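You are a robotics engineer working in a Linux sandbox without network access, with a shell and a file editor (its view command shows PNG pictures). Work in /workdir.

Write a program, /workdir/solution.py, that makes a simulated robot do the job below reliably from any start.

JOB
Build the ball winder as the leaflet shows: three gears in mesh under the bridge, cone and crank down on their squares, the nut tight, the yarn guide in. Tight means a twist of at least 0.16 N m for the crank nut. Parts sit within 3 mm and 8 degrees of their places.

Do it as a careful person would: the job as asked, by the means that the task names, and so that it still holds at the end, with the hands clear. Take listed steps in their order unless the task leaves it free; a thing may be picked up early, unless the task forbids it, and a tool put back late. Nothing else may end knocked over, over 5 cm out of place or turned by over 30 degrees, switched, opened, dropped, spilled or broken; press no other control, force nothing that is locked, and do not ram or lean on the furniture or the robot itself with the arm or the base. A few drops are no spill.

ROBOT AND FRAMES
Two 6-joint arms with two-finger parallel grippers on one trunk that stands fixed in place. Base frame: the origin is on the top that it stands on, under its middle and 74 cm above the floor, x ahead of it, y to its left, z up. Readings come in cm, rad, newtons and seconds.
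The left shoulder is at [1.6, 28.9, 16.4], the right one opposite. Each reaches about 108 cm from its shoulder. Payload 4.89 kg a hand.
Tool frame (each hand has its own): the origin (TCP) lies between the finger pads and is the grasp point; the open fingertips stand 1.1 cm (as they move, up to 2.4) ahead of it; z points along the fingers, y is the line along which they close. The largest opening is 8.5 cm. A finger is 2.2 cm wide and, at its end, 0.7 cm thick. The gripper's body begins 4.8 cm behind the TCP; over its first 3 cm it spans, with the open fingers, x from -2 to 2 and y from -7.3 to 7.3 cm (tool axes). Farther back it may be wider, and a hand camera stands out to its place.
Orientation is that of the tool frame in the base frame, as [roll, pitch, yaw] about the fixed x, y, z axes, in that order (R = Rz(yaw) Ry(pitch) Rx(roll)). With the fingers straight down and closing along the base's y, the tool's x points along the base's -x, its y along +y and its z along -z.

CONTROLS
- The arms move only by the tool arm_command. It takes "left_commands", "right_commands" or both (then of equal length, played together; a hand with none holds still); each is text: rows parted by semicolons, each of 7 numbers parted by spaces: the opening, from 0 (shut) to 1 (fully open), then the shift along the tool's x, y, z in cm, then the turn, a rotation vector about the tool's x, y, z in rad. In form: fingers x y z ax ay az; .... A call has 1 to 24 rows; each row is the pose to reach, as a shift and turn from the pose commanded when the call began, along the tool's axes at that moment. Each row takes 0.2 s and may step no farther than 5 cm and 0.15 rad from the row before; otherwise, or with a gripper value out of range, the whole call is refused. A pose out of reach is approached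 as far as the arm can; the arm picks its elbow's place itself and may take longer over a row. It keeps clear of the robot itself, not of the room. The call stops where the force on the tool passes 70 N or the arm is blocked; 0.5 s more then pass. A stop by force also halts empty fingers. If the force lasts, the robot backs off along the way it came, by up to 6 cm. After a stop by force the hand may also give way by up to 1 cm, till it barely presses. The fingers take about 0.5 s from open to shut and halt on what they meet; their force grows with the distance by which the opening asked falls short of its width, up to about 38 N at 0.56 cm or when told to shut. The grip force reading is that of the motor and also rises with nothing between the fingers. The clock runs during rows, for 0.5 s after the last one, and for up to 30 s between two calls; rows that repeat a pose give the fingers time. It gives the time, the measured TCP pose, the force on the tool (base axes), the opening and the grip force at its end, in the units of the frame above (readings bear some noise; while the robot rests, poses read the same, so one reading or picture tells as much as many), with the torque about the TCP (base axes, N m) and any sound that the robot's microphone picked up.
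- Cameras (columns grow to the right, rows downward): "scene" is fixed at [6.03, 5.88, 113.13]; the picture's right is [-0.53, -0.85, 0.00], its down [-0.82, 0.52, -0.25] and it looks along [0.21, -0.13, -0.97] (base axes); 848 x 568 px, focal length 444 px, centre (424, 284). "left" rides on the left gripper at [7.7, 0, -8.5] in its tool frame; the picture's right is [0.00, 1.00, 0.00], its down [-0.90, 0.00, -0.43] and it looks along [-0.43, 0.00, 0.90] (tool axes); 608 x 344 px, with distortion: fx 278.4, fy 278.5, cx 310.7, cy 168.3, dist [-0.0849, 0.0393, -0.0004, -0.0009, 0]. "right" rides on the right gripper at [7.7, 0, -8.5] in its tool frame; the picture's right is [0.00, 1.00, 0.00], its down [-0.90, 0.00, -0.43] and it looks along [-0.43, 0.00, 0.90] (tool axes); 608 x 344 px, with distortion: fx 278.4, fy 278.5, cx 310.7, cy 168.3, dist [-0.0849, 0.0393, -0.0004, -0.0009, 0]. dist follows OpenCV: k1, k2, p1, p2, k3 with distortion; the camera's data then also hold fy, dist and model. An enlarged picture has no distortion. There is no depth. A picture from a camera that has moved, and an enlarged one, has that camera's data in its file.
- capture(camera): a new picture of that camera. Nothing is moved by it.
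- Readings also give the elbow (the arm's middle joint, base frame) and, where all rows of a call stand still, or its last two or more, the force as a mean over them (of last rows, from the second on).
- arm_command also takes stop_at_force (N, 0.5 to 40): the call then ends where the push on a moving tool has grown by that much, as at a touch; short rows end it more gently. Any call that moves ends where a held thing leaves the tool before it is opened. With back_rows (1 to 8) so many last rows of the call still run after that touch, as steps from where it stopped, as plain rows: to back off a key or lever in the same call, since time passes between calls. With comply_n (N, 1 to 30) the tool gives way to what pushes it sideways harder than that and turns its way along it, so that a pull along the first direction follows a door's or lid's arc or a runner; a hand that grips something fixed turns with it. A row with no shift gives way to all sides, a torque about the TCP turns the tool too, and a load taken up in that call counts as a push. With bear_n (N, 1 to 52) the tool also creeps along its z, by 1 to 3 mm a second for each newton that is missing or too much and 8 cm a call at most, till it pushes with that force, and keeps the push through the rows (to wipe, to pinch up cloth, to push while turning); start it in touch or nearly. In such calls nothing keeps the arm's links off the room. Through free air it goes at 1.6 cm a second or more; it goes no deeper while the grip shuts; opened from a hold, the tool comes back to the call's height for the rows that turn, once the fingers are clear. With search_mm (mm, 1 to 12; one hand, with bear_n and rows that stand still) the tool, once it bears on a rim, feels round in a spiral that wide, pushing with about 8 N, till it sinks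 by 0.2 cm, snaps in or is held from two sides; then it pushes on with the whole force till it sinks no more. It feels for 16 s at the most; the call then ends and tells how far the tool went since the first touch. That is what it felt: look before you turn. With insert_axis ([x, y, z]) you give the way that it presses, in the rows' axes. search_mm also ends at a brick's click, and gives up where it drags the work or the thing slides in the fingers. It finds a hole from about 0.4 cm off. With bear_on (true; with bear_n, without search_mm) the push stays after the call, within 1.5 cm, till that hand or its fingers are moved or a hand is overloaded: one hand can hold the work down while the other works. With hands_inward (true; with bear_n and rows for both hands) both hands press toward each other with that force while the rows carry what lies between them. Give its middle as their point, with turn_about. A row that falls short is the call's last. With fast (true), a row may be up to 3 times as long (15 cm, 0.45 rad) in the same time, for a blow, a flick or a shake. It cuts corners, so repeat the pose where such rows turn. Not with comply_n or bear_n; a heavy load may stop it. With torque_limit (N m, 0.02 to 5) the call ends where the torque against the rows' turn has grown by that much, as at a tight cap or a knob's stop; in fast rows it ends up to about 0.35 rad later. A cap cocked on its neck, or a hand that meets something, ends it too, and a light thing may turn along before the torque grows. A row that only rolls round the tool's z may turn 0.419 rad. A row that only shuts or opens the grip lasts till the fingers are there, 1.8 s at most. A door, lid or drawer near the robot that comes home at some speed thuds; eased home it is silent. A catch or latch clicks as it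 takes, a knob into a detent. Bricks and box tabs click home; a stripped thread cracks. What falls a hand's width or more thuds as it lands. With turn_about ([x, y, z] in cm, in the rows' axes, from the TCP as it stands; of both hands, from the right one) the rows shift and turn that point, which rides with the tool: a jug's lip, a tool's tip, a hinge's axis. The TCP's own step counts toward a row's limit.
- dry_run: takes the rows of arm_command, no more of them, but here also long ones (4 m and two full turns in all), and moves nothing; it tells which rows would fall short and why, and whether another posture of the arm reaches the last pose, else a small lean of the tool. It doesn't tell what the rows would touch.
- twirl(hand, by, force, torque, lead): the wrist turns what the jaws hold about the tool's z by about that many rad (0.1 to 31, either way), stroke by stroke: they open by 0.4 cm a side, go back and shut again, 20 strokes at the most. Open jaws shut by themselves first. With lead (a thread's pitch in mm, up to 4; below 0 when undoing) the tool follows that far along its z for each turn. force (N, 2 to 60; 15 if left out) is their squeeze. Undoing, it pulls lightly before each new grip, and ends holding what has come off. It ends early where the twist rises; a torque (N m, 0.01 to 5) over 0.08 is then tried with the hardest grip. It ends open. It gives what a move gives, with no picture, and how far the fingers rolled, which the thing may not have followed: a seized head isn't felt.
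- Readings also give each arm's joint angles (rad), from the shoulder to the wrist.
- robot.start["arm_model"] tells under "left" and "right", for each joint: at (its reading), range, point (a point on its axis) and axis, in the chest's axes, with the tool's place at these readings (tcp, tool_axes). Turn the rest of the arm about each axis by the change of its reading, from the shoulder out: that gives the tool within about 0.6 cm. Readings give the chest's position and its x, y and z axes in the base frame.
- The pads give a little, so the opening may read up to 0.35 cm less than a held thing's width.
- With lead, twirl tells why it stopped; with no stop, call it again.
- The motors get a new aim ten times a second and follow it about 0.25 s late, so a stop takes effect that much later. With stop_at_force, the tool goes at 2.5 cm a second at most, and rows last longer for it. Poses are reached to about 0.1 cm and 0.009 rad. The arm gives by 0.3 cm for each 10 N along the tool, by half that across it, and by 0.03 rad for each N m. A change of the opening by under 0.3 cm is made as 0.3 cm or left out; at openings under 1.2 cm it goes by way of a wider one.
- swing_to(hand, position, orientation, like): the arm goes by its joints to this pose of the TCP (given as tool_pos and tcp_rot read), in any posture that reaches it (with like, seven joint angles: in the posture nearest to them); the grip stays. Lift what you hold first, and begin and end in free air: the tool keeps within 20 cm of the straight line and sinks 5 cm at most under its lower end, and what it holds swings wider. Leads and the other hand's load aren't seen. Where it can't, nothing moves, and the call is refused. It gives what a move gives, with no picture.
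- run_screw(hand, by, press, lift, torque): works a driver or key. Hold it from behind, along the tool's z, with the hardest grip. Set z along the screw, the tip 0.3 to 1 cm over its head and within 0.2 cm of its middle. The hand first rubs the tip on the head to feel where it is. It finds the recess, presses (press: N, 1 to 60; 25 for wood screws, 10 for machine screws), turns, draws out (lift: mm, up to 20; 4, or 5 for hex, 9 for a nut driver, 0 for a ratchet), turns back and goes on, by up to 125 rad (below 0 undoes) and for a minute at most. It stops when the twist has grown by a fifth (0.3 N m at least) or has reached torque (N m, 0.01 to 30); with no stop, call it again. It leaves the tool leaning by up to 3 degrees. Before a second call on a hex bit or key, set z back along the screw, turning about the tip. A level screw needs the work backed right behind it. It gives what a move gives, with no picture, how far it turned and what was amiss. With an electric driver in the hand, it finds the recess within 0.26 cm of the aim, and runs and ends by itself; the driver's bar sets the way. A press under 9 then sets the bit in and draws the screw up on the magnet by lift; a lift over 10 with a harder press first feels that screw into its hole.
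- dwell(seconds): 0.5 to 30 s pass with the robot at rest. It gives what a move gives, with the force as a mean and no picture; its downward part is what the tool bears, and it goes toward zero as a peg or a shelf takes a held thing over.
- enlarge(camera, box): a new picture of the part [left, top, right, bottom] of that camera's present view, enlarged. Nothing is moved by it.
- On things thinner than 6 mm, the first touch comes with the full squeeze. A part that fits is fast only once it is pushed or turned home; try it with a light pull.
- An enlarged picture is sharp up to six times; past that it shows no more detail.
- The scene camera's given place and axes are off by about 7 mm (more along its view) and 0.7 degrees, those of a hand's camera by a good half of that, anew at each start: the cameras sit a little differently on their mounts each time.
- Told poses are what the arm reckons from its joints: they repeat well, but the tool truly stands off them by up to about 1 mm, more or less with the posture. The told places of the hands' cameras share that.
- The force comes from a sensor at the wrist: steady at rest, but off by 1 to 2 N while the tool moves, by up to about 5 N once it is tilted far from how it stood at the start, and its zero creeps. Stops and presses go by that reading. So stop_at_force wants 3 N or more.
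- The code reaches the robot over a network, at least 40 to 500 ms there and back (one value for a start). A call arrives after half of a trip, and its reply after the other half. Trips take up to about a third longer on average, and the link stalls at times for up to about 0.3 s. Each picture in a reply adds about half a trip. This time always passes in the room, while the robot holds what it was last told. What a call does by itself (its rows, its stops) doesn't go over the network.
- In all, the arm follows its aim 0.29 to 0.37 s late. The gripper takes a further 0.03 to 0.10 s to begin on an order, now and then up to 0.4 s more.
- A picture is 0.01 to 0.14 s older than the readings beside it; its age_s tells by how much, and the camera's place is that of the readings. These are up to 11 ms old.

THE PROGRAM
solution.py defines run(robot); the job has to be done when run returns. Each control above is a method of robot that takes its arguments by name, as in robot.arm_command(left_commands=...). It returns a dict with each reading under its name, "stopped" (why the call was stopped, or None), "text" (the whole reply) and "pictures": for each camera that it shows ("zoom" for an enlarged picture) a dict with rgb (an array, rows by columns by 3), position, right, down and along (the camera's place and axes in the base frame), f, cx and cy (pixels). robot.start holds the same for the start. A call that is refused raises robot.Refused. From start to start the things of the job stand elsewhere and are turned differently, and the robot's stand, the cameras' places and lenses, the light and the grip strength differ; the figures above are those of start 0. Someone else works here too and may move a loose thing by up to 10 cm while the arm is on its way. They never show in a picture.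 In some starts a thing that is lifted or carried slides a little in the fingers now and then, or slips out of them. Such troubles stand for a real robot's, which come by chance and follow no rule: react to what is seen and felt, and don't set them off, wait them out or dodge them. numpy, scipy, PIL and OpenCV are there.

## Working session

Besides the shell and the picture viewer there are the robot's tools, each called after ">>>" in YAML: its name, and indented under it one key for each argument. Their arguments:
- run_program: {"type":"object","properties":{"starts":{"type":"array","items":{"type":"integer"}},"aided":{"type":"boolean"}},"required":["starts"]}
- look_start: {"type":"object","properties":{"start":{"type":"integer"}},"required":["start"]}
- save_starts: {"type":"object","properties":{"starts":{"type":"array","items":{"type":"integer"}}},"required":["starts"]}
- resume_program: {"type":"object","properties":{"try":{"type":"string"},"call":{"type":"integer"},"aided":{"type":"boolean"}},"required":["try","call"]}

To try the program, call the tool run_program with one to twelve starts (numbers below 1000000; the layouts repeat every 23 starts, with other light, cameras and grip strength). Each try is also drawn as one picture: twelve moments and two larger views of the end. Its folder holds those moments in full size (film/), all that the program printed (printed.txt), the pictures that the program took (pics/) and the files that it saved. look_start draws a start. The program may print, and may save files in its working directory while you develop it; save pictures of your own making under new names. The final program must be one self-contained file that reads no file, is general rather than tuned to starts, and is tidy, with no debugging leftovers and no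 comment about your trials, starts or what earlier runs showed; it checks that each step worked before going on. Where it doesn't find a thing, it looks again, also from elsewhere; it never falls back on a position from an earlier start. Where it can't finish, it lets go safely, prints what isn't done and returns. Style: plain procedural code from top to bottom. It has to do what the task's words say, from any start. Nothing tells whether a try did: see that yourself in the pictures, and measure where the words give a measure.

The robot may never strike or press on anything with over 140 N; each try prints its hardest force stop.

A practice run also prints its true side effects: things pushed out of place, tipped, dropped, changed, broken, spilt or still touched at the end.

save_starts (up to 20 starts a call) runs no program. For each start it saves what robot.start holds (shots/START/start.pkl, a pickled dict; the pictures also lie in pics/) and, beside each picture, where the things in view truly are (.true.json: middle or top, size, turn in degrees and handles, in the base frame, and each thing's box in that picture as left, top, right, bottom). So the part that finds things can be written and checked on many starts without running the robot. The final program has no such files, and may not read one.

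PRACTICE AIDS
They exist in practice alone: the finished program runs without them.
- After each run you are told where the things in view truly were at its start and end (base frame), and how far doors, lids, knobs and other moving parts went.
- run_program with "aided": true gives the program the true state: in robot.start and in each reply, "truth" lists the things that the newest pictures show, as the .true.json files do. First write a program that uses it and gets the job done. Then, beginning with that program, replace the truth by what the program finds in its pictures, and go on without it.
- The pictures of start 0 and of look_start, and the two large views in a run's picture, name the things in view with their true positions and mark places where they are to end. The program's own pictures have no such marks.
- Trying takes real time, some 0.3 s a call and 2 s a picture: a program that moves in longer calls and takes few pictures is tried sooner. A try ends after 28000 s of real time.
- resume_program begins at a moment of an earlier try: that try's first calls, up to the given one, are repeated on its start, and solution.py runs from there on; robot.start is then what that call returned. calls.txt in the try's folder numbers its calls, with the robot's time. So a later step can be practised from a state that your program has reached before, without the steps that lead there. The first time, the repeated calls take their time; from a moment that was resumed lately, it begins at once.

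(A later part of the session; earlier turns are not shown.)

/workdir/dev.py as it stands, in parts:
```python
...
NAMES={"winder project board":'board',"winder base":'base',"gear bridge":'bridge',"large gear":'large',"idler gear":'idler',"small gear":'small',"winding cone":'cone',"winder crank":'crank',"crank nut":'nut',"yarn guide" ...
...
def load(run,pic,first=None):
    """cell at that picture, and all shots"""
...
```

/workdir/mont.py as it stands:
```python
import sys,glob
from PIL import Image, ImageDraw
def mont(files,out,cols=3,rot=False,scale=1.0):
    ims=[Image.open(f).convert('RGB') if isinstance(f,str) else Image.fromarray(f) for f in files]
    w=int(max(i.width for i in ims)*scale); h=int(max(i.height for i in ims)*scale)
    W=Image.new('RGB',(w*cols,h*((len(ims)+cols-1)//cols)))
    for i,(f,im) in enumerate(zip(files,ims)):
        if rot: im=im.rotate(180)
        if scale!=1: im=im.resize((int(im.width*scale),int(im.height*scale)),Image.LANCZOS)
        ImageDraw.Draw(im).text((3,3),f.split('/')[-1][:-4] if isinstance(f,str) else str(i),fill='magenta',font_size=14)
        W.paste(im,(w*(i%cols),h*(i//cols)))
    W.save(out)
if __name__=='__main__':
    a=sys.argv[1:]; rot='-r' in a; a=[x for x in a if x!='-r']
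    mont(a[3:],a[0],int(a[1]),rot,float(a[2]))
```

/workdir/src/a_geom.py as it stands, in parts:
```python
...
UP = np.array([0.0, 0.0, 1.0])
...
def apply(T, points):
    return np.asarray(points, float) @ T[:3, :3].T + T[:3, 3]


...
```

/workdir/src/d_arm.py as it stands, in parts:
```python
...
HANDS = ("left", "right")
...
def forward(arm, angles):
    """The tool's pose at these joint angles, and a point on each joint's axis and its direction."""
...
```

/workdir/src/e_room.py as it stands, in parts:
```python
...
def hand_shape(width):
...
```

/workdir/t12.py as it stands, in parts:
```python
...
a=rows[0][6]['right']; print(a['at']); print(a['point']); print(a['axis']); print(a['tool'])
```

```bash
cd /workdir && cat src/j_fit.py devtail.py dev.py; cat nt.sh last.sh mkresume.py
```

```text
# ---------------------------------------------------------------- fitting the parts

# How far above its seat each part is still clear of what it goes onto.
ENTRY = dict(large=6.1, idler=2.4, small=4.6, bridge=3.5, crank=2.5, nut=0.45, cone=1.2, guide=1.45)


def nearest_seat(cell, name, T):
    if name in ("nut", "cone"):
        seat = seats(cell, name)[0][1]
        return seat @ spin(heading(inv(seat) @ T))
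    return min((seat for _, seat in seats(cell, name)), key=lambda seat: abs(heading(inv(seat) @ T)))


def slide(cell, hand, rise, force):
    """Go straight up or down slowly, giving way to the sides. Tells whether nothing stopped the hand."""
    calls = int(np.ceil(abs(rise) / 3.5))
    for _ in range(calls):
        move(cell, hand, [shift(0, 0, rise / calls) @ cell["aim"][hand]], length=0.15, comply_n=2, stop_at_force=force)
        if cell["now"]["stopped"]:
            return False
    return True


def turn_bearing(cell, hand, degrees, force):
    """Turn the held part clockwise about its own axis while it bears down lightly."""
    T, start = held_at(cell, hand), cell["aim"][hand]
    goals = [T @ spin(-part) @ inv(T) @ start for part in np.linspace(0, degrees, max(5, int(degrees / 7.5) + 2))[1:]]
    move(cell, hand, goals, bear_n=force, comply_n=2, insert_axis=(-start[2, :3]).round(4).tolist())


def push_home(cell, hand, name, seat):
    """From just above its seat, bring the held part down on it. Tells whether it went all the way."""
    def height():
        return held_at(cell, hand)[2, 3] - seat[2, 3]

    slide(cell, hand, -height() - 0.25, dict(nut=5, cone=5).get(name, 18))
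    if name == "cone":
        for _ in range(13):
            if height() > 0.85 and joints_now(cell, hand)[5] < 2.8:
                turn_bearing(cell, hand, 8, 6)
        slide(cell, hand, -height() - 0.25, 14)
    elif height() > 0.25:
        axis = (-cell["aim"][hand][2, :3]).round(4).tolist()
        move(cell, hand, [cell["aim"][hand]] * 2, bear_n=25 if name == "guide" else 12, search_mm=3, insert_axis=axis)
        slide(cell, hand, -max(0, height()) - 0.25, 18)
    return height() < 0.25


def fit_part(cell, name, plan):
    """Carry the held part to its seat and push it home. Tells whether it got there."""
    hand, hover = plan["hand"], shift(0, 0, ENTRY[name] + 1.2)
    for attempt in range(4):
        grasp = dict(plan, pose=inv(cell["held"][hand][1]))
        places = zip(places_for(cell, hand, name, grasp, seats(cell, name)), range(5))
        if not any(travel(cell, hand, hover @ T @ grasp["pose"], then=[T @ grasp["pose"]]) or not holds(cell, hand, plan)
                   for (_, T), _ in places):
            return False
        if not holds(cell, hand, plan):
            return lose(cell, hand)
        if not follow_base(cell, [take(cell, hand)]) or not check_grip(cell, hand):
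            return False
        seat = nearest_seat(cell, name, held_at(cell, hand))
        off = to_vector(inv(hover @ seat) @ held_at(cell, hand))
        if np.linalg.norm(off[:3]) > 1.0 or np.linalg.norm(off[3:]) > 0.1:
            continue
        move(cell, hand, [shift(0, 0, ENTRY[name] + 0.5) @ seat @ inv(cell["held"][hand][1])], length=0.5)
        home = push_home(cell, hand, name, seat)
        if not holds(cell, hand, plan):
            return lose(cell, hand)
        if home:
            return True
        slide(cell, hand, (hover @ seat)[2, 3] - held_at(cell, hand)[2, 3], 25)
    return False


def twist_on_nut(cell, hand):
    """Turn the nut on with the hardest grip and give the twist that it then holds against, in N m."""
    move(cell, hand, [cell["aim"][hand]], 0.0)
    twists = []
    for _ in range(6):
        move(cell, hand, [cell["aim"][hand] @ spin(part) for part in (2, 4, 4, 4)])
        twists.append(-tool_pose(cell, hand)[:3, 2] @ cell["now"][hand + "_moment"])
    move(cell, hand, [cell["aim"][hand]], 4.1)
    return np.mean(sorted(twists)[-3:])


def tighten(cell, hand):
    """Run the nut down its thread from where the hand has set it, and make it tight. Tells whether it is."""
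    grip = cell["held"][hand][1]
    turn_bearing(cell, hand, np.degrees(min(3.0, 2.9 - joints_now(cell, hand)[5])), 5)
    cell["at"]["nut"] = held_at(cell, hand)
    del cell["held"][hand]
    twist = 0.0
    for turns in (2.5, 2.5, 2.0, 1.0, 1.0, 1.0):
        before = cell["at"]["nut"][2, 3]
        reply = cell["robot"].twirl(hand=hand, by=2 * np.pi * turns, lead=10 * PITCH, torque=0.21)
        cell["width"][hand] = take_reply(cell, hand, reply)[hand + "_width"]
        nut = tool_pose(cell, hand) @ grip
        shots = [take(cell, hand, "nut", nut, 1.5)]
        support, cell["at"]["nut"] = refined("nut", nut, shots, sight_blocks(cell, shots, "nut"))
        if support < SUPPORT["nut"] or tilt_of(cell["at"]["nut"]) > 6:
            break
        if reply["stopped"] or cell["at"]["nut"][2, 3] < THREAD_END + 0.15 or before - cell["at"]["nut"][2, 3] < 0.03:
            twist = twist_on_nut(cell, hand)
            if twist > 1.2 * TIGHT:
                break
    let_go(cell, hand, 4.1)
    return twist > TIGHT


def is_seated(cell, name):
    T = cell["at"][name]
    seat = nearest_seat(cell, name, T) @ shift(0, 0, THREAD_END - THREAD_START if name == "nut" else 0)
    off = to_vector(inv(seat) @ T)
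    return np.abs(off[:3]).max() < 0.27 and np.degrees(np.linalg.norm(off[3:5])) < 5 and (
        name == "large" or abs(np.degrees(off[5])) < 9)


def sits_right(cell, hand, name):
    """Look at the part just let go of, and tell whether it is on its seat."""
    move(cell, hand, [cell["aim"][hand] @ shift(0, 0, -2)], WIDEST)
    follow_base(cell, [take(cell, hand)])
    shots = [take(cell, hand, name, cell["at"][name])]
    support, cell["at"][name] = refined(name, cell["at"][name], shots, sight_blocks(cell, shots, name))
    return support > SUPPORT[name] and is_seated(cell, name)


def do_step(cell, name):
    """Find the part, take it (anew from the board, where the first grip won't do) and fit it."""
    for attempt in range(6):
        shots = look_for(cell, name)
        if shots is None:
            return False
        if name != "nut" and is_seated(cell, name):
            return True
        plan = close_in(cell, name, shots)
        if plan is None or not pick_up(cell, name, plan):
            continue
        hand = plan["hand"]
        if plan["direct"] and fit_part(cell, name, plan):
            if name == "nut":
                return tighten(cell, hand) and sits_right(cell, hand, name)
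            let_go(cell, hand, plan["width"] + 0.9)
            if sits_right(cell, hand, name):
                return True
        elif hand in cell["held"]:
            put_down(cell, name, plan)
    return False


def get_ready(robot):
    cell = dict(robot=robot, now=robot.start, moved=False, at={}, held={}, done=[],
                arm={hand: read_arm(robot.start, hand) for hand in HANDS},
                mount={hand: np.eye(4) for hand in HANDS}, width={hand: WIDEST for hand in HANDS})
    cell["aim"], cell["furniture"] = {hand: tool_pose(cell, hand) for hand in HANDS}, furniture(cell)
    for hand in sorted(HANDS, key=lambda hand: -SIDE[hand] * cell["aim"][hand][1, 3]):
        move(cell, hand, [shift(0, 0, max(0, 35 - cell["aim"][hand][2, 3])) @ cell["aim"][hand]])
    wide = [shot for hand in HANDS for shot in survey(cell, hand)]
    cell["at"]["base"] = sightings(cell, "base", wide)[0][1]
    cell["at"]["board"] = find_board(cell, wide)
    cell["furniture"] = furniture(cell)
    for hand in HANDS[::-1]:
        calibrate(cell, hand)
    for shot in wide:
        shot["pose"] = shot["told"] @ cell["mount"][shot["hand"]]
    cell["at"]["board"] = fit_edges(SHAPES["board"], cell["at"]["board"], wide, (0.8, 0.4), FLAT, cell["furniture"][1:])
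    cell["at"]["guide"] = cell["at"]["board"] @ shift(*STAND, 1.3) @ spin(90)
    for name in ("large", "idler", "small", "bridge", "cone", "nut", "crank"):
        for _, T in sightings(cell, name, wide)[:1]:
            cell["at"][name] = T
    return cell


def build(cell):
    for name in STEPS[len(cell["done"]):]:
        if not do_step(cell, name):
            print("Not done:", name)
            break
        cell["done"].append(name)
    for hand in HANDS:
        park(cell, hand)


def run(robot):
    build(get_ready(robot))


# ---- development only
import pickle, time as _time, traceback as _tb
_LOG, _NOTES, _PICS = [], [], []
np.set_printoptions(suppress=True, linewidth=170, precision=2)
_DEPTH = [0]
def _say(*a):
    _NOTES.append("  " * _DEPTH[0] + " ".join(str(x) for x in a))
    if globals().get("_ECHO"): print(_NOTES[-1], flush=True)
def _p(T):
    return "(%.2f %.2f %.2f h%.1f t%.1f)" % (*T[:3, 3], heading(T) if T[2, 2] > 0 else heading(T @ turn((0, 1, 0), 180)), tilt_of(T) if T[2, 2] > -0.3 else 180 - tilt_of(T))
def _f(x):
    if isinstance(x, np.ndarray) and x.shape == (4, 4): return _p(x)
    if isinstance(x, dict):
        if "robot" in x: return ""
        if "rgb" in x: return "pic%s" % x.get("n")
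        if "ready" in x and "direct" in x: return "plan[%s direct=%s cost=%.1f w=%.1f/%.1f G=%s]" % (x["hand"], x["direct"], x["cost"], x["opening"], x["wide"], _p(x["pose"]))
        return "{}"
    if isinstance(x, (list, tuple)): return "[" + " ".join(_f(y) for y in x[:4]) + "]" if not (len(x) and isinstance(x[0], np.ndarray) and x[0].shape[1:] == (4,) and x[0].shape != (4, 4)) else ""
    if isinstance(x, (float, np.floating)): return "%.2f" % x
    return str(x)
class _Rec:
    def __init__(s, robot):
        s.r = robot; s.start = robot.start; s.Refused = robot.Refused; s.n = 0; s.t = 0
        _LOG.append(("start", {}, dict(robot.start)))
    def __getattr__(s, name):
        f = getattr(s.r, name)
        def call(**kw):
            s.n += 1
            try:
                out = f(**kw)
            except s.Refused as e:
                _LOG.append((name, kw, ("refused", str(e)))); _say("REFUSED", name, e); raise
            _LOG.append((name, kw, dict(out))); s.t = out.get("time", s.t)
            h = "left" if "left_commands" in kw or kw.get("hand") == "left" else "right"
            if name == "dry_run":
                if "short" in out["text"]: _say("dry:", out["text"][:150].replace("\n", " "))
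            elif name in ("twirl", "arm_command") and (out.get("stopped") or len(kw) > 1):
                _say("#%d t=%.0f %s %s" % (s.n, s.t, name, {k: v for k, v in kw.items() if "commands" not in k}), out[h + "_tool_pos"], "F", out[h + "_ft_force"], "M", out[h + "_moment"], "w", out[h + "_width"], "|", (out.get("stopped") or "").replace("stopped in ", "")[:75],
                     [l for l in out["text"].split("\n") if not l.startswith(("left", "right", "time", "chest")) and "stopped" not in l])
            return out
        return call
def _trace(name, after=None, nest=True):
    f = globals().get(name)
    if f is None: return
    def g(*a, **k):
        args = " ".join(_f(x) for x in a)
        if nest: _say(">", name, args, "#%d t=%.0f" % (_R[0].n, _R[0].t))
        _DEPTH[0] += nest; t = _time.process_time()
        try: out = f(*a, **k)
        finally: _DEPTH[0] -= nest
        t = _time.process_time() - t
        _say("<" if nest else "=", name, "" if nest else args, "->", _f(out), after(out, *a) if after else "", "(%.0fs)" % t if t > 3 else "")
        return out
    globals()[name] = g
_take = take
def take(cell, hand, *a, **k):
    s = _take(cell, hand, *a, **k); s["n"] = len(_PICS)
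    _PICS.append(dict(call=_R[0].n, shot={k: v for k, v in s.items() if k not in ("lab", "rgb")}, at=dict(cell["at"]), held=dict(cell["held"]), done=list(cell["done"]), mount=dict(cell["mount"]), what=a[:1]))
    return s
for _n in ("do_step", "look_for", "close_in", "pick_up", "fit_part", "put_down", "sits_right", "tighten", "lose", "push_home", "twist_on_nut"): _trace(_n)
for _n in ("locate", "find_board"): _trace(_n, nest=False)
_trace("calibrate", lambda o, c, h: "%s base %s" % (to_vector(c["mount"][h]).round(4).tolist(), _p(c["at"]["base"])), False)
_trace("follow_base", lambda o, c, s: "%s sup %.2f" % (_p(c["at"]["base"]), edge_support(SHAPES["base"], c["at"]["base"], s, sight_blocks(c, s, "base"))), False)
_trace("sightings", nest=False)
_trace("is_seated", lambda o, c, n: "off %s" % (to_vector(inv(nearest_seat(c, n, c["at"][n])) @ c["at"][n]) * (1, 1, 1, 57, 57, 57)).round(2), False)
_refined = refined
def refined(name, T, shots, *a, **k):
    out = _refined(name, T, shots, *a, **k)
    if _tb.extract_stack()[-2].name != "locate":
        _say("refined", name, _f(shots), "%.2f" % out[0], _p(out[1]), "by", (apply(out[1], SHAPES[name]["middle"]) - apply(T, SHAPES[name]["middle"])), np.degrees(to_vector(out[1] @ inv(T))[3:]))
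    return out
_run = run
_R = []
def run(robot):
    t0 = _time.process_time(); _R.append(_Rec(robot))
    if "_ST" in globals(): _LOG[0] = ("start", {}, dict(_ST["start"], **_ST["now"]))
    try:
        _run(_R[0])
    except Exception:
        _say(_tb.format_exc()); print(_tb.format_exc()[-400:])
    finally:
        print("cpu %.0f s, pictures %d" % (_time.process_time() - t0, len(_PICS)))
        for e in _LOG:
            if isinstance(e[2], dict) and e[0] == "enlarge": e[2]["pictures"] = {"zoom": dict(e[2]["pictures"]["zoom"])}
        pickle.dump(_LOG, open("log.pkl", "wb")); pickle.dump(_PICS, open("shots.pkl", "wb")); open("notes.txt", "w").write("\n".join(_NOTES) + "\n")
import pickle,glob,time,sys,json,os
for f in sorted(glob.glob('/workdir/src/*.py')): exec(compile(open(f).read(),f,'exec'))
from mont import mont
np.set_printoptions(suppress=True,linewidth=170,precision=3)
def draw(s,items,scale=1,others=(),rot=True):
    im=cv2.resize(s['rgb'],None,fx=scale,fy=scale,interpolation=cv2.INTER_CUBIC)
    for name,T in items:
        p,t,w=visible_edges(SHAPES[name],T,s,others)
        if not len(p): continue
        for u,v in (project(s,apply(T,p))+0.5)*scale-0.5:
            cv2.circle(im,(int(u*16),int(v*16)),10,(0,255,0) if name not in('base','board') else (255,0,255),-1,cv2.LINE_AA,4)
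    return im[::-1,::-1].copy() if rot else im
NAMES={"winder project board":'board',"winder base":'base',"gear bridge":'bridge',"large gear":'large',"idler gear":'idler',"small gear":'small',"winding cone":'cone',"winder crank":'crank',"crank nut":'nut',"yarn guide":'guide'}
def truth_of(L,upto=None):
    T={}
    for n,kw,o in L[:upto]:
        if isinstance(o,dict) and o.get('truth'):
            t=o['truth']; t=t['things'] if isinstance(t,dict) else t
            for x in t:
                if x['name'] in NAMES: T[NAMES[x['name']]]=x
    return T
class _NoRobot:
    class Refused(Exception): pass
    def dry_run(s,**k): return dict(text="every row is in reach")
def load(run,pic,first=None):
    """cell at that picture, and all shots"""
    L=pickle.load(open(run+'/log.pkl','rb')); PP=pickle.load(open(run+'/shots.pkl','rb')); P=PP[pic]
    start=L[0][2]
    zs=[o['pictures']['zoom'] for n,kw,o in L if n=='enlarge']
    shots=[]
    for p,z in zip(PP,zs):
        s=dict(p['shot']); s['rgb']=z['rgb']; shots.append(s)
    k=[i for i,e in enumerate(L) if e[0]=='enlarge'][pic]
    now=[o for nm,kw,o in L[:k+1] if isinstance(o,dict) and 'left_tool_pos' in o][-1]
    width={h:now[h+'_width'] for h in HANDS}
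    r=_NoRobot(); r.start=start
    cell=dict(robot=r,now=now,moved=False,at=P['at'],held=P['held'],done=P['done'],mount=P['mount'],width=width,arm={h:read_arm(start,h) for h in HANDS},**P.get('extra',{}))
    cell["aim"], cell["furniture"] = {hand: tool_pose(cell, hand) for hand in HANDS}, furniture(cell)
    class Lazy(list):
        def __getitem__(s,i):
            x=list.__getitem__(s,i)
            if isinstance(x,dict) and 'lab' not in x: x['lab']=cv2.GaussianBlur(cv2.cvtColor(x["rgb"].astype(np.float32)/255,cv2.COLOR_RGB2Lab),(0,0),0.8)
            return x
    return cell,Lazy(shots),L,PP
from scipy.spatial import cKDTree
def fit_dims(build,dims,free,T,shots,cams=None,fitcam=False,reaches=(10,6,4,3),fixpose=(),per_shot=False,verbose=True):
    """joint fit of named dims, pose and (optionally) a shared camera correction"""
    dims=dict(dims); D=np.eye(4) if cams is None else cams
    for reach in reaches:
      for it in range(2):
        shape=build(dims); A=[];B=[]
        var=[build({**dims,k:dims[k]+0.004}) for k in free]
        centre=apply(T,shape['middle'])
        for si,s in enumerate(shots):
            s['pose']=s['told']@D@s.get('own',np.eye(4))
            e=visible_edges(shape,T,s)
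            if len(e[0])<5: continue
            P=apply(T,e[0]); across,off,clear=match_edges(s,P,e[1]@T[:3,:3].T,reach)
            w=np.sqrt(e[2]*clear/(1+(off/(0.35*reach))**2))
            rows,b=edge_equations(s,T,e,reach,centre)
            rc,_=edge_equations(s,T,e,reach,s['pose'][:3,3]); Rc=s['pose'][:3,:3]
            rc=-np.c_[rc[:,:3]@Rc,rc[:,3:]@Rc]
            uv=project(s,P); Jd=np.zeros((len(P),len(free)))
            for j,v in enumerate(var):
                d,i=cKDTree(np.c_[v['point'],0.05*np.abs(v['tangent'])]).query(np.c_[e[0],0.05*np.abs(e[1])])
                dp=v['point'][i]-e[0]; dp-=e[1]*(dp*e[1]).sum(1,keepdims=True); dp[np.linalg.norm(dp,axis=1)>0.012]=0
                Jd[:,j]=((project(s,apply(T,e[0]+dp))-uv)*across).sum(1)/0.004*w
            own=np.zeros((len(P),6*len(shots))); 
            if per_shot: own[:,6*si:6*si+6]=rc
            A.append(np.c_[rows,rc*fitcam,Jd,own]); B.append(b)
        A=np.vstack(A);B=np.concatenate(B); n=A.shape[1]
        for k in fixpose: A[:,k]=0
        pri=np.zeros((6*len(shots),n)); pb=np.zeros(6*len(shots)); wv=np.array([40]*3+[1200]*3)*1.0
        for si,s in enumerate(shots):
            pri[6*si:6*si+6,12+len(free)+6*si:12+len(free)+6*si+6]=np.diag(wv); pb[6*si:6*si+6]=-wv*to_vector(s.get('own',np.eye(4)))
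        x=np.linalg.lstsq(np.vstack([A,pri,np.eye(n)*6]),np.r_[B,pb*per_shot,np.zeros(n)],rcond=None)[0]
        T=moved(T,x[:6],centre); D=D@from_vector(x[6:12])
        for j,k in enumerate(free): dims[k]+=x[12+j]
        if per_shot:
            for si,s in enumerate(shots): s['own']=s.get('own',np.eye(4))@from_vector(x[12+len(free)+6*si:][:6])
      if verbose: print(reach,'rms',np.sqrt((B**2).mean()).round(3),'sup',round(edge_support(build(dims),T,shots),3))
    for s in shots: s['pose']=s['told']@D@s.get('own',np.eye(4))
    return dims,T,D
#!/bin/bash
# nt.sh RUN [width]: notes without noise
grep -v "^ *dry:\|REFUSED dry\|'stop_at_force': 8}.*|  \[\]" runs/$1/notes.txt | cut -c1-${2:-200}
#!/bin/bash
# last.sh RUN STEP N [width]: notes of one step
awk -v s="do_step  $2" 'index($0,"> "s){p=1} p{print} p&&/^< do_step/{exit}' runs/$1/notes.txt | grep -v "^ *dry:\|REFUSED dry\|'stop_at_force': 8}.*|  \[\]\|< look_for  -> \[\|> look_for\|> close_in\|< pick_up  -> True\|> pick_up\|> fit_part\|> push_home\|> sits_right\|is_seated.*False off \[ *-\?[0-9][0-9]" | sed "s/arm_command //; s/'//g; s/: the force on the tool changed by as much as was asked;//; s/  */ /g" | head -$3 | cut -c1-${4:-170}
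awk -v s="do_step  $2" 'index($0,"> "s){p=1} p{print} p&&/^< do_step/{exit}' runs/$1/notes.txt | grep "dry:" | sed 's/.*dry: \([a-z]*\) hand.*(row [0-9]*: \([^;]*\);.*/\1 \2/' | sort | uniq -c
"""python3 mkresume.py RUN PIC bodyfile : builds solution.py that goes on from that picture's call"""
import sys,pickle,base64,glob,zlib,numpy as np
run,pic,body=sys.argv[1],int(sys.argv[2]),sys.argv[3]
L=pickle.load(open(run+'/log.pkl','rb')); P=pickle.load(open(run+'/shots.pkl','rb'))[pic]
n=P['call']; k=[i for i,e in enumerate(L) if e[0]=='enlarge'][pic]; start=dict(L[0][2])
start['pictures']={h:dict(f=p['f'],cx=p['cx'],cy=p['cy'],rgb=np.zeros(p['rgb'].shape,np.uint8)) for h,p in start['pictures'].items()}
start.pop('truth',None)
now=[o for nm,kw,o in L[:k+1] if isinstance(o,dict) and 'left_tool_pos' in o][-1]
now={k:v for k,v in now.items() if k not in('pictures','truth')}
width={h:start[h+'_width'] if start[h+'_grasp_force']<20 else 0.0 for h in ('left','right')}
for nm,kw,o in L[:k+1]:
    if nm=='arm_command':
        for h in width:
            if h+'_commands' in kw: width[h]=8.5*float(kw[h+'_commands'].split(';')[-1].split()[0])
st=dict(start=start,now=now,width=width,at=P['at'],held=P['held'],done=P['done'],mount=P['mount'],extra=P.get('extra',{}),n=n)
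src=''.join(open(f).read() for f in sorted(glob.glob('src/*.py')))
src+='''
import pickle as _pk, base64 as _b64, zlib as _z
_ST=_pk.loads(_z.decompress(_b64.b64decode("%s")))
def resumed(robot):
    robot.start=_ST["start"]; robot.n=_ST["n"]
    cell=dict(robot=robot,now=_ST["now"],moved=False,at=_ST["at"],held=_ST["held"],done=_ST["done"],mount=_ST["mount"],width=_ST["width"],
              arm={hand: read_arm(robot.start, hand) for hand in HANDS},**_ST["extra"])
    cell["aim"], cell["furniture"] = {hand: tool_pose(cell, hand) for hand in HANDS}, furniture(cell)
    return cell
'''%base64.b64encode(zlib.compress(pickle.dumps(st))).decode()
src+=open(body).read()+open('devtail.py').read()
compile(src,'s','exec'); open('solution.py','w').write(src)
print('resume',run,'call',n,'held',{h:v[0] for h,v in P['held'].items()},'done',P['done'])
```

View /workdir/start0/pics/000_scene.png

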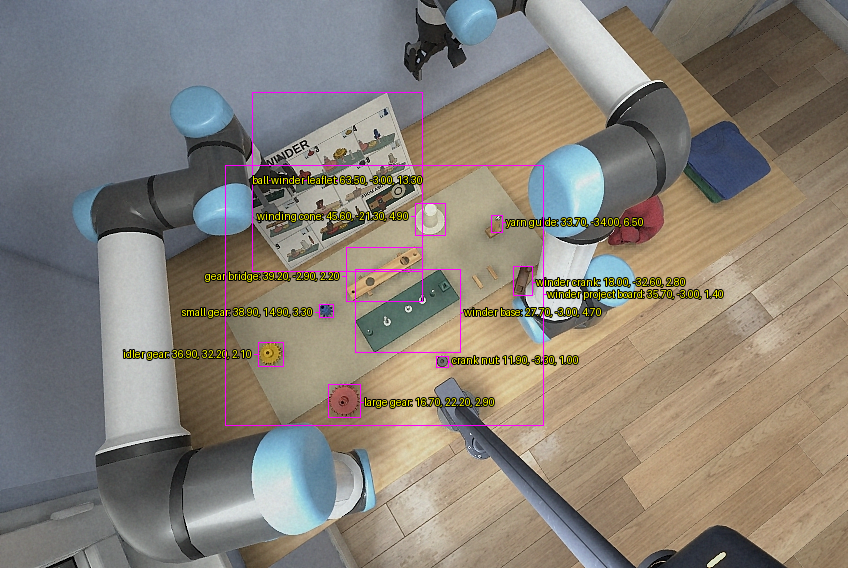

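```bash
cd /workdir && ./nt.sh 022_start16 170 | head -24; echo; ./last.sh 022_start20 bridge 22; cat t13.py; cat t9.py
```

```text
= sightings  base [pic0 pic1 pic2 pic3] -> [[0.40 (27.11 2.36 0.00 h180.0 t0.0)] [0.01 (58.20 -1.53 0.00 h180.0 t0.0)] [0.00 (35.89 38.01 0.00 h56.0 t0.0)] [0.00 (32.50 4
= find_board  [pic0 pic1 pic2 pic3] -> (35.39 2.14 -0.00 h-0.3 t0.0)  
= calibrate  right -> True [0.261, 0.1621, -0.1622, -0.0025, -0.0148, 0.0051] base (27.76 1.80 0.00 h179.5 t0.0) 
= calibrate  left -> True [1.0299, 0.1244, 0.2514, 0.0063, -0.0129, -0.0042] base (27.61 1.84 0.00 h-179.9 t0.0) 
= sightings  large [pic0 pic1 pic2 pic3] -> [[0.18 (18.00 22.15 0.90 h5.0 t0.0)] [0.00 (15.60 -9.40 0.00 h5.0 t0.0)] [0.00 (12.45 -61.40 0.00 h0.0 t0.0)] [0.00 (55.60 7.9
= sightings  idler [pic0 pic1 pic2 pic3] -> [[0.19 (38.40 39.70 0.90 h5.0 t0.0)] [0.03 (39.95 9.35 0.90 h0.0 t0.0)] [0.03 (40.10 -1.00 0.90 h5.0 t0.0)] [0.00 (15.15 25.85
= sightings  small [pic0 pic1 pic2 pic3] -> [[0.27 (48.95 1.45 0.90 h9.0 t0.0)] [0.03 (14.60 -8.40 0.00 h18.0 t0.0)] [0.02 (24.80 -14.40 0.90 h18.0 t0.0)] [0.01 (41.45 -1
= sightings  bridge [pic0 pic1 pic2 pic3] -> [[0.59 (39.20 1.71 1.70 h0.0 t0.0)] [0.00 (6.51 -62.51 0.80 h156.0 t0.0)] [0.00 (17.26 29.31 0.80 h176.0 t0.0)] [0.00 (34.80 
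= sightings  cone [pic0 pic1 pic2 pic3] -> [[0.50 (43.09 -18.23 0.90 h0.0 t0.0)] [0.00 (7.94 1.60 0.00 h0.0 t0.0)] [0.00 (56.40 11.54 0.00 h0.0 t0.0)] [0.00 (0.00 7.37 0.
= sightings  nut [pic0 pic1 pic2 pic3] -> [[0.68 (24.40 -15.10 0.90 h11.2 t0.0)] [0.34 (18.55 -10.80 0.90 h11.2 t0.0)] [0.13 (13.10 -8.00 0.00 h11.2 t0.0)] [0.06 (45.55 -
= sightings  crank [pic0 pic1 pic2 pic3] -> [[0.59 (13.86 -7.83 0.90 h-30.0 t0.0)] [0.12 (11.22 -59.59 0.00 h60.0 t0.0)] [0.07 (6.36 34.72 0.00 h-30.0 t0.0)] [0.05 (52.75
> do_step  large #46 t=49
  > look_for  large #46 t=49
    = locate  large [pic10] (18.00 22.15 0.90 h5.0 t0.0) -> [0.70 (18.13 22.61 0.70 h4.8 t8.9)]  
  < look_for  -> [pic10]  
  = is_seated  large -> False off [-9.44 27.   -1.7  -2.3  -8.52  4.62] 
  > close_in  large [pic10] #50 t=64
    refined large [pic10 pic11] 0.44 (18.22 22.69 0.82 h4.5 t9.0) by [0.07 0.03 0.12] [ 1.13 -0.3  -0.15]
    = locate  large [pic10 pic11] (18.13 22.61 0.70 h4.8 t8.9) -> [0.44 (18.22 22.69 0.82 h4.5 t9.0)]  (5s)
  < close_in  -> plan[left direct=True cost=3.6 w=4.0/6.2 G=(0.18 -0.11 3.93 h-30.0 t10.0)]  (6s)
  > pick_up  large plan[left direct=True cost=3.6 w=4.0/6.2 G=(0.18 -0.11 3.93 h-30.0 t10.0)] #54 t=69
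  < pick_up  -> True  
  > fit_part  large plan[left direct=True cost=3.6 w=4.0/6.2 G=(0.18 -0.11 3.93 h-30.0 t10.0)] #58 t=81
    = follow_base  [pic12] -> True (27.67 1.92 -0.00 h-179.8 t0.0) sup 0.41 

> do_step bridge #288 t=337
 = sightings bridge [pic47 pic48 pic49 pic50] -> [[0.10 (48.23 -22.86 1.70 h-4.0 t0.0)] [0.07 (13.20 13.20 1.70 h180.0 t0.0)] [0.04 (15.83 -2.57 0.80 h180.0 t0.0)] [0.01 
 = locate bridge [pic51] (48.23 -22.86 1.70 h-4.0 t0.0) -> [0.56 (48.26 -20.69 2.59 h-2.5 t4.8)] (5s)
 < close_in -> None 
 = locate bridge [pic52] (48.26 -20.69 2.59 h-2.5 t4.8) -> [0.62 (47.98 -18.75 3.24 h-3.2 t7.5)] (5s)
 < close_in -> None 
 = locate bridge [pic53] (47.98 -18.75 3.24 h-3.2 t7.5) -> [0.58 (47.76 -19.09 3.75 h-3.5 t10.1)] (5s)
 < close_in -> None 
 = locate bridge [pic54] (47.76 -19.09 3.75 h-3.5 t10.1) -> [0.66 (48.16 -17.37 3.86 h-2.3 t20.6)] (5s)
 < close_in -> None 
 = locate bridge [pic55] (48.16 -17.37 3.86 h-2.3 t20.6) -> [0.69 (48.09 -15.69 4.06 h-2.5 t28.9)] (5s)
 < close_in -> None 
 = locate bridge [pic56] (48.09 -15.69 4.06 h-2.5 t28.9) -> [0.68 (48.02 -15.27 4.27 h-2.8 t29.6)] (5s)
 < close_in -> None 
< do_step -> False (35s)
from dev import *
rows=pickle.load(open('dry.pkl','rb'))
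def seg(p,a,b):
    t=np.clip((p-a)@(b-a)/((b-a)@(b-a)),0,1); return np.linalg.norm(p-a-t[:,None]*(b-a),axis=1)
F=[];Y=[]
for hand,T,q,w,why,qo,arm in rows:
    if 'other' in why: continue
    _,P,A=forward(arm[hand],q); n=A[1]
    caps=dict(base=(P[0]*(1,1,0),P[0]),sh=(P[0],P[1]),up=(P[1],P[2]+13.1*n),mast=(np.array([0,0,0.]),np.array([0,0,90.])))
    sk=apply(T,hand_shape(round(w,1))['skin'][::3])
    pts=dict(hand=sk,axis=apply(T,[(0,0,z) for z in (-5,-10,-15,-20,-24)]),wrist=np.linspace(P[3],P[4],4),cam=apply(T,[(8,0,-10)]))
    F.append([seg(p,*c).min() for p in pts.values() for c in caps.values()]); Y.append(bool(why))
    names=[a+'-'+b for a in pts for b in caps]
F=np.array(F);Y=np.array(Y)
left=Y.copy()
for j,nm in enumerate(names): print(nm,'ok min %.1f %.1f'%(F[~Y,j].min(),np.percentile(F[~Y,j],0.5)),' bad pct',np.percentile(F[Y,j],[5,50,95]).round(1),'explains',(F[Y,j]<F[~Y,j].min()+0.3).sum())
lo=F[~Y].min(0); ex=(F[Y]<lo+0.3).any(1); print(ex.sum(),Y.sum())
bad=[r for r in rows if r[4] and 'other' not in r[4]]
for r,f,e in list(zip(bad,F[Y],ex))[::9]:
    if not e: print(r[0],r[1][:3,3].round(0),r[2].round(2),names[(f-lo).argmin()],(f-lo).min().round(1))
exec(open('/workdir/dev.py').read())
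def mkcell(start):
    cell=dict(now=start,arm={h:read_arm(start,h) for h in HANDS},at={},held={},mount={})
    cell['furniture']=furniture(cell); return cell
for d in sys.argv[1:]:
    st=int(d.split('start')[1])
    L=pickle.load(open(d+'/log.pkl','rb')); TR=truth_of(L)
    for f in glob.glob(f'shots/{st%23}/pics/*.true.json'):
        for x in json.load(open(f))['things']:
            if x['name'] in NAMES: TR.setdefault(NAMES[x['name']],x)
    cell=mkcell(L[0][2]); shots=[]
    for n,kw,o in L:
        if n=='arm_command': cell['now']=o
        if n=='enlarge': shots.append(new_shot(cell,o['pictures']['zoom'],kw['camera']))
    out=[]; t0=time.time()
    for name in ('base','board','large','idler','small','bridge','cone','nut','crank'):
        t=time.time()
        if name=='board': c=[(1,find_board(cell,shots))]; cell['at']['guide']=c[0][1]@shift(*STAND,1.3)@spin(90)
        else: c=sightings(cell,name,shots)
        if not c: out.append(name+' NONE'); continue
        cell['at'][name]=c[0][1]; cell['furniture']=furniture(cell)
        err=np.linalg.norm(apply(c[0][1],SHAPES[name]['middle'])[:2]-TR[name]['centre'][:2])
        out.append('%s %.1f%s %.2f/%.2f'%(name[:3],err,'!!!' if err>2 else '',c[0][0],c[1][0] if len(c)>1 else 0)+(' y%.0f'%heading(c[0][1]) if name in('base','bridge') else '')+(' (%.1fs)'%(time.time()-t) if st==0 else ''))
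    print(st,' | '.join(out),'%.0fs'%(time.time()-t0),flush=True)
```

```bash
cd /workdir && python3 - <<'E'
import json,glob
from dev import NAMES
for s in range(23):
    t=json.load(open(glob.glob(f'shots/{s}/pics/*scene.true.json')[0]))
    t=t['things'] if isinstance(t,dict) else t
    d={NAMES[x['name']]:x for x in t if x['name'] in NAMES}
    if s==0: print(d['crank'])
    print(s,' '.join('%s(%.0f,%.0f%s)'%(k[:3],*(v.get('middle') or v.get('top'))[:2],',h%.0f'%v.get('turn',v.get('turn_deg',0)) if k in('base','bridge','board') else '') for k,v in sorted(d.items())))
E
```

```text
{'name': 'winder crank', 'centre': [18.0, -32.6, 2.8], 'size': [7.4, 2.6, 4.4], 'yaw': -50.0, 'tilt': 11, 'foot_top_z': [0.0, 5.6], 'box': [513, 266, 532, 295]}Traceback (most recent call last):
  File "<stdin>", line 8, in <module>
  File "<stdin>", line 8, in <genexpr>
TypeError: 'NoneType' object is not subscriptable
```

```bash
cd /workdir && python3 - <<'E'
import json,glob
from dev import NAMES
for s in range(23):
    d={}
    for f in glob.glob(f'shots/{s}/pics/*.true.json'):
        for x in json.load(open(f))['things']:
            if x['name'] in NAMES: d[NAMES[x['name']]]=x
    print(s,' '.join('%s(%.0f,%.0f%s%s)'%(k[:2] if k!='board' else 'BO',*v['centre'][:2],',h%.0f'%v['yaw'] if k in('base','bridge','board') else '',',t%d'%v['tilt'] if v.get('tilt',0)>3 else '') for k,v in sorted(d.items())))
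E
```

```text
0 ba(28,-3,h-90) BO(36,-3,h-90) br(39,-3,h-90) co(46,-21) cr(18,-33,t11) gu(34,-34) id(37,32) la(17,22,t8) nu(12,-3) sm(39,15)
1 BO(31,-3,h-90) br(34,-3,h-90) co(34,-21) cr(12,-8) gu(29,-34) id(34,34) la(23,23) nu(24,-32) sm(40,3)
2 BO(31,2,h-90) br(34,2,h-90) co(32,-20) cr(12,-24,t10) gu(29,-29) id(31,30) la(12,28,t8) nu(13,-17) sm(43,3)
3 ba(23,2,h-90) BO(31,2,h-90) br(34,2,h-90) co(33,-19) cr(13,11,t27) gu(29,-29) id(32,32) la(18,27) nu(21,-35) sm(43,1)
4 BO(31,2,h-90) br(34,2,h-90) co(37,-17) gu(29,-29) id(33,32) nu(20,-36) sm(37,21)
5 ba(23,2,h-90) BO(31,2,h-90) br(34,2,h-90) co(38,-16) cr(11,-24) gu(29,-29) id(32,39) la(20,37) nu(25,-29) sm(34,17)
6 br(34,2,h-90) co(34,-20) gu(29,-29) la(18,25) nu(19,-40,t45) sm(40,20)
7 BO(36,-3,h-90) br(39,-3,h-90) co(37,-25) cr(27,-40) gu(34,-34) id(35,34) la(22,18) nu(18,-37) sm(44,16)
8 ba(28,-3,h-90) BO(36,-3,h-90) br(39,-3,h-90) co(42,-23) cr(30,-43) gu(34,-34) id(44,26) la(30,29) nu(10,-6) sm(49,2)
9 ba(23,2,h-90) BO(31,2,h-90) br(34,2,h-90) co(38,-19) cr(25,-18) gu(29,-29) id(31,35) la(22,34) nu(15,-30) sm(41,14)
10 ba(28,-3,h-90) BO(36,-3,h-90) br(39,-3,h-90) co(34,-24) cr(23,-32) gu(34,-34) id(37,32) la(13,8) nu(17,-19,t90) sm(45,-1)
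11 BO(36,-3,h-90) br(39,-3,h-90) co(45,-24) gu(34,-34) id(36,28) la(17,19,t9) nu(13,-1) sm(44,14)
12 ba(23,2,h-90) BO(31,2,h-90) br(34,2,h-90) co(40,-17) cr(23,-41,t24) gu(29,-29) id(31,36) la(21,38) nu(24,-31) sm(36,24)
13 ba(28,-3,h-90) BO(36,-3,h-90) br(39,-3,h-90) co(42,-25) cr(16,-27) gu(34,-34) id(34,31) la(21,25) nu(23,-34) sm(37,18)
14 BO(31,2,h-90) br(34,2,h-90) co(35,-20) cr(11,-14,t7) gu(29,-29) id(31,30) la(18,26) nu(19,-42,t90) sm(42,6)
15 ba(23,2,h-90) BO(31,2,h-90) br(34,2,h-90) co(36,-19) cr(19,-25,t8) gu(29,-29) id(36,34) la(21,35) nu(20,-35) sm(31,19)
16 ba(28,2,h-90) BO(36,2,h-90) br(39,2,h-90) co(43,-18) cr(16,-9) gu(34,-29) id(39,40) la(18,23,t10) nu(24,-14) sm(49,2)
17 br(34,2,h-90) co(36,-20) gu(29,-29) id(35,27) la(20,34) nu(26,-37) sm(32,18)
18 BO(36,2,h-90) br(39,2,h-90) co(42,-17) cr(28,-40) gu(34,-29) id(43,30) la(28,39) nu(29,-27) sm(48,-3)
19 br(34,2,h-90) co(35,-18) cr(20,-20,t19) gu(29,-29) id(32,32) la(21,38) nu(24,-28) sm(42,13)
20 ba(23,2,h-90) BO(31,2,h-90) br(34,2,h-90) co(30,-17) cr(13,0,t15) gu(29,-29) id(38,32) la(22,40) sm(42,12)
21 ba(23,2,h-90) BO(31,2,h-90) br(34,2,h-90) co(29,-19) cr(16,-36) gu(29,-29) id(30,39) la(12,-4,t8) nu(25,-30) sm(33,22)
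22 ba(28,-3,h-90) BO(36,-3,h-90) br(39,-3,h-90) co(34,-24) cr(18,-28,t10) gu(34,-34) id(37,30) la(16,25,t7) nu(29,-41) sm(41,14)
```

```bash
cd /workdir && ./last.sh 022_start18 cone 12; ./nt.sh 022_start18 170 | grep "sightings  cone" | head -1;  python3 - <<'E'
from dev import *
c,s,L,PP=load('runs/022_start18',5)
c2,s2,L,PP=load('runs/022_start20',5)
mont([s[2]['rgb'],s[3]['rgb'],s2[2]['rgb'],s2[0]['rgb']],'v.png',2,True,0.7)
print(s[2]['rgb'].shape)
E
```

```text
> do_step cone #317 t=576
 = locate cone [pic56] (27.03 18.46 0.90 h0.0 t0.0) -> [0.13 (27.87 15.22 4.55 h177.7 t101.0)] 
 = sightings cone [pic57 pic58 pic59 pic60] -> [[0.07 (23.54 -14.57 0.90 h0.0 t0.0)] [0.03 (26.57 17.89 0.90 h0.0 t0.0)] [0.01 (1.43 20.51 0.00 h0.0 t0.0)] [0.00 (29.71 -
 = locate cone [pic61] (23.54 -14.57 0.90 h0.0 t0.0) -> [0.16 (23.73 -15.12 1.22 h9.6 t10.2)] 
 = locate cone [pic62] (26.57 17.89 0.90 h0.0 t0.0) -> [0.11 (27.74 15.46 5.04 h-167.1 t91.8)] 
 = locate cone [pic63] (1.43 20.51 0.00 h0.0 t0.0) -> [0.05 (4.27 20.07 3.77 h-1.4 t89.3)] 
 = sightings cone [pic64 pic65 pic66 pic67] -> [[0.05 (32.23 -35.09 0.90 h0.0 t0.0)] [0.04 (35.49 -13.03 0.90 h0.0 t0.0)] [0.01 (26.69 18.29 0.90 h0.0 t0.0)] [0.00 (30.80
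 = locate cone [pic68] (32.23 -35.09 0.90 h0.0 t0.0) -> [0.13 (32.26 -35.31 2.04 h-16.0 t13.2)] 
 = locate cone [pic69] (35.49 -13.03 0.90 h0.0 t0.0) -> [0.14 (35.20 -9.57 2.36 h-6.5 t21.2)] 
 = locate cone [pic70] (26.69 18.29 0.90 h0.0 t0.0) -> [0.13 (27.84 15.12 4.32 h-177.1 t100.9)] 
 = sightings cone [pic71 pic72 pic73 pic74] -> [[0.02 (34.57 -12.69 0.90 h0.0 t0.0)] [0.02 (27.60 18.91 0.90 h0.0 t0.0)] [0.01 (37.77 -31.66 0.90 h0.0 t0.0)] [0.01 (28.11
 = locate cone [pic75] (34.57 -12.69 0.90 h0.0 t0.0) -> [0.16 (35.09 -9.73 1.60 h3.2 t14.0)] 
= sightings  cone [pic0 pic1 pic2 pic3] -> [[0.07 (27.03 18.46 0.90 h0.0 t0.0)] [0.06 (23.77 -14.69 0.90 h0.0 t0.0)] [0.01 (9.03 1.03 0.00 h0.0 t0.0)] [0.00 (3.26 18.51 0
(346, 608, 3)
```

View /workdir/v.png

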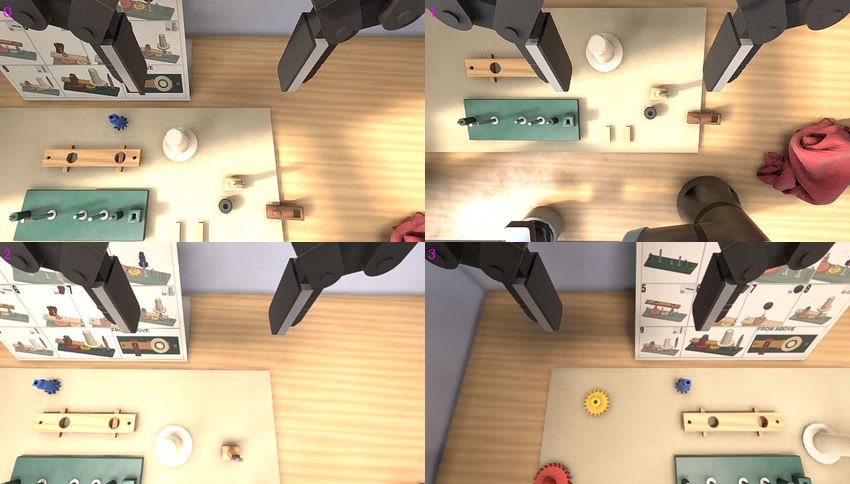

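```bash
cd /workdir && python3 - <<'E'
import re
s=open('src/d_arm.py').read()
new='''def arm_balls(arm, angles):
    """Balls (x, y, z, radius) that fill the arm, five to a link, from its foot out to the gripper's body."""
    T, p, axes = forward(arm, angles)
    links = [(p[0] * (1, 1, 0), p[0] + 2 * UP, 6.0), (p[0], p[1] + 2 * axes[1], 6.0), (p[1], p[1] + (p[2] - p[1] + 13.1 * axes[1]) / 2, 5.0),
             (p[1] + (p[2] - p[1] + 13.1 * axes[1]) / 2, p[2] + 13.1 * axes[1], 5.0), (p[2] + 2 * axes[1], p[2] + 14 * axes[1], 5.5),
             (p[2], (p[2] + p[3]) / 2, 3.8), ((p[2] + p[3]) / 2, p[3], 3.8), (p[3] - 2 * axes[1], p[4], 4.0), (p[4], p[5], 4.0),
             (p[5], apply(T, (0, 0, -9)), 4.0)]
    return np.vstack([np.c_[np.linspace(a, b, 5), np.full(5, radius)] for a, b, radius in links])
'''
open('t14.py','w').write('from dev import *\n'+new+'''
rows=pickle.load(open('dry.pkl','rb'))
from scipy.spatial.distance import cdist
def gap(a,b): return (cdist(a[:,:3],b[:,:3])-a[:,3:]-b[:,3]).min()
S=[];O=[];W=[]
for hand,T,q,w,why,qo,arm in rows:
    other=HANDS[hand=='left']
    B=arm_balls(arm[hand],q); sk=apply(T,hand_shape(round(w,1))['skin'][::3]); sk=np.c_[sk,0*sk[:,0]]
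    Bo=arm_balls(arm[other],np.array(qo)[arm[other]['real']] if len(qo)>6 else qo); To=forward(arm[other],np.array(qo)[arm[other]['real']] if len(qo)>6 else qo)[0]
    so=apply(To,hand_shape(8.5)['skin'][::3]); so=np.c_[so,0*so[:,0]]
    S.append((gap(np.vstack([B[35:],sk]),B[:20]),gap(sk,B[25:35]))); O.append(gap(np.vstack([B[10:],sk]),np.vstack([Bo,so]))); W.append(why)
S=np.array(S);O=np.array(O);W=np.array(W)
import collections; print(collections.Counter(W))
ok=W==''
for w in set(W):
    m=W==w; print(repr(w),m.sum(),'self',np.percentile(S[m,0],[0,1,5,50,95,100]).round(1),'fore',np.percentile(S[m,1],[0,5,50]).round(1),'other',np.percentile(O[m],[0,1,5,50,95,100]).round(1))
''')
E
python3 t14.py; cat t12.py | head -40
```

```text
Counter({np.str_(''): 4463, np.str_('the arm would meet the other arm'): 1261, np.str_("the arm would meet the robot's body"): 564})
np.str_('') 4463 self [-0.4  1.2  2.1 32.4 33.  33. ] fore [6.  7.7 9. ] other [-3.5 -2.8 -1.   5.9 46.8 48.3]
np.str_("the arm would meet the robot's body") 564 self [-2.1 -2.  -0.6  1.   3.4 10.9] fore [6.8 6.8 8.6] other [22.4 24.  34.3 45.1 46.8 47.3]
np.str_('the arm would meet the other arm') 1261 self [30.2 30.2 31.3 33.  33.  33. ] fore [6.3 7.7 9. ] other [-4.4 -3.8 -3.5 -2.2  1.3  3.4]
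from dev import *
import re
rows=[]
for run in sorted(glob.glob('runs/022_*')+glob.glob('runs/013_*')+glob.glob('runs/021_*')):
    L=pickle.load(open(run+'/log.pkl','rb')); start=L[0][2]; now=start; seen=set()
    arm={h:read_arm(start,h) for h in HANDS}
    for n,kw,o in L[1:]:
        if isinstance(o,dict) and 'left_tool_pos' in o and n!='dry_run': now=o
        if n=='dry_run' and isinstance(o,dict):
            k=list(kw)[0]; hand=k.split('_')[0]
            if kw[k][:300] in seen: continue
            seen.add(kw[k][:300])
            T0=tool_pose(dict(now=now),hand); R=np.array([[float(x) for x in r.split()] for r in kw[k].split(';')])
            m=re.search(r'\(row (\d+): ([^;]*);',o['text']); first=int(m.group(1)) if m else 99; why=m.group(2) if m else ''
            other=HANDS[hand=='left']; qo=np.array(now[other+'_joint angles'])[arm[other]['real']]
            for i,r in enumerate(R[:first]):
                if m is None and i%3: continue
                if m and i<first-3: continue
                T=T0@from_vector(r[1:]); q=joints_for(arm[hand],T)
                if q is not None: rows.append((hand,T,q,r[0]*8.5,why if i==first-1 else '',qo,arm))
pickle.dump(rows,open('dry.pkl','wb'))
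from collections import Counter
print(Counter(r[4] for r in rows))
a=rows[0][6]['right']; print(a['at']); print(a['point']); print(a['axis']); print(a['tool'])
```

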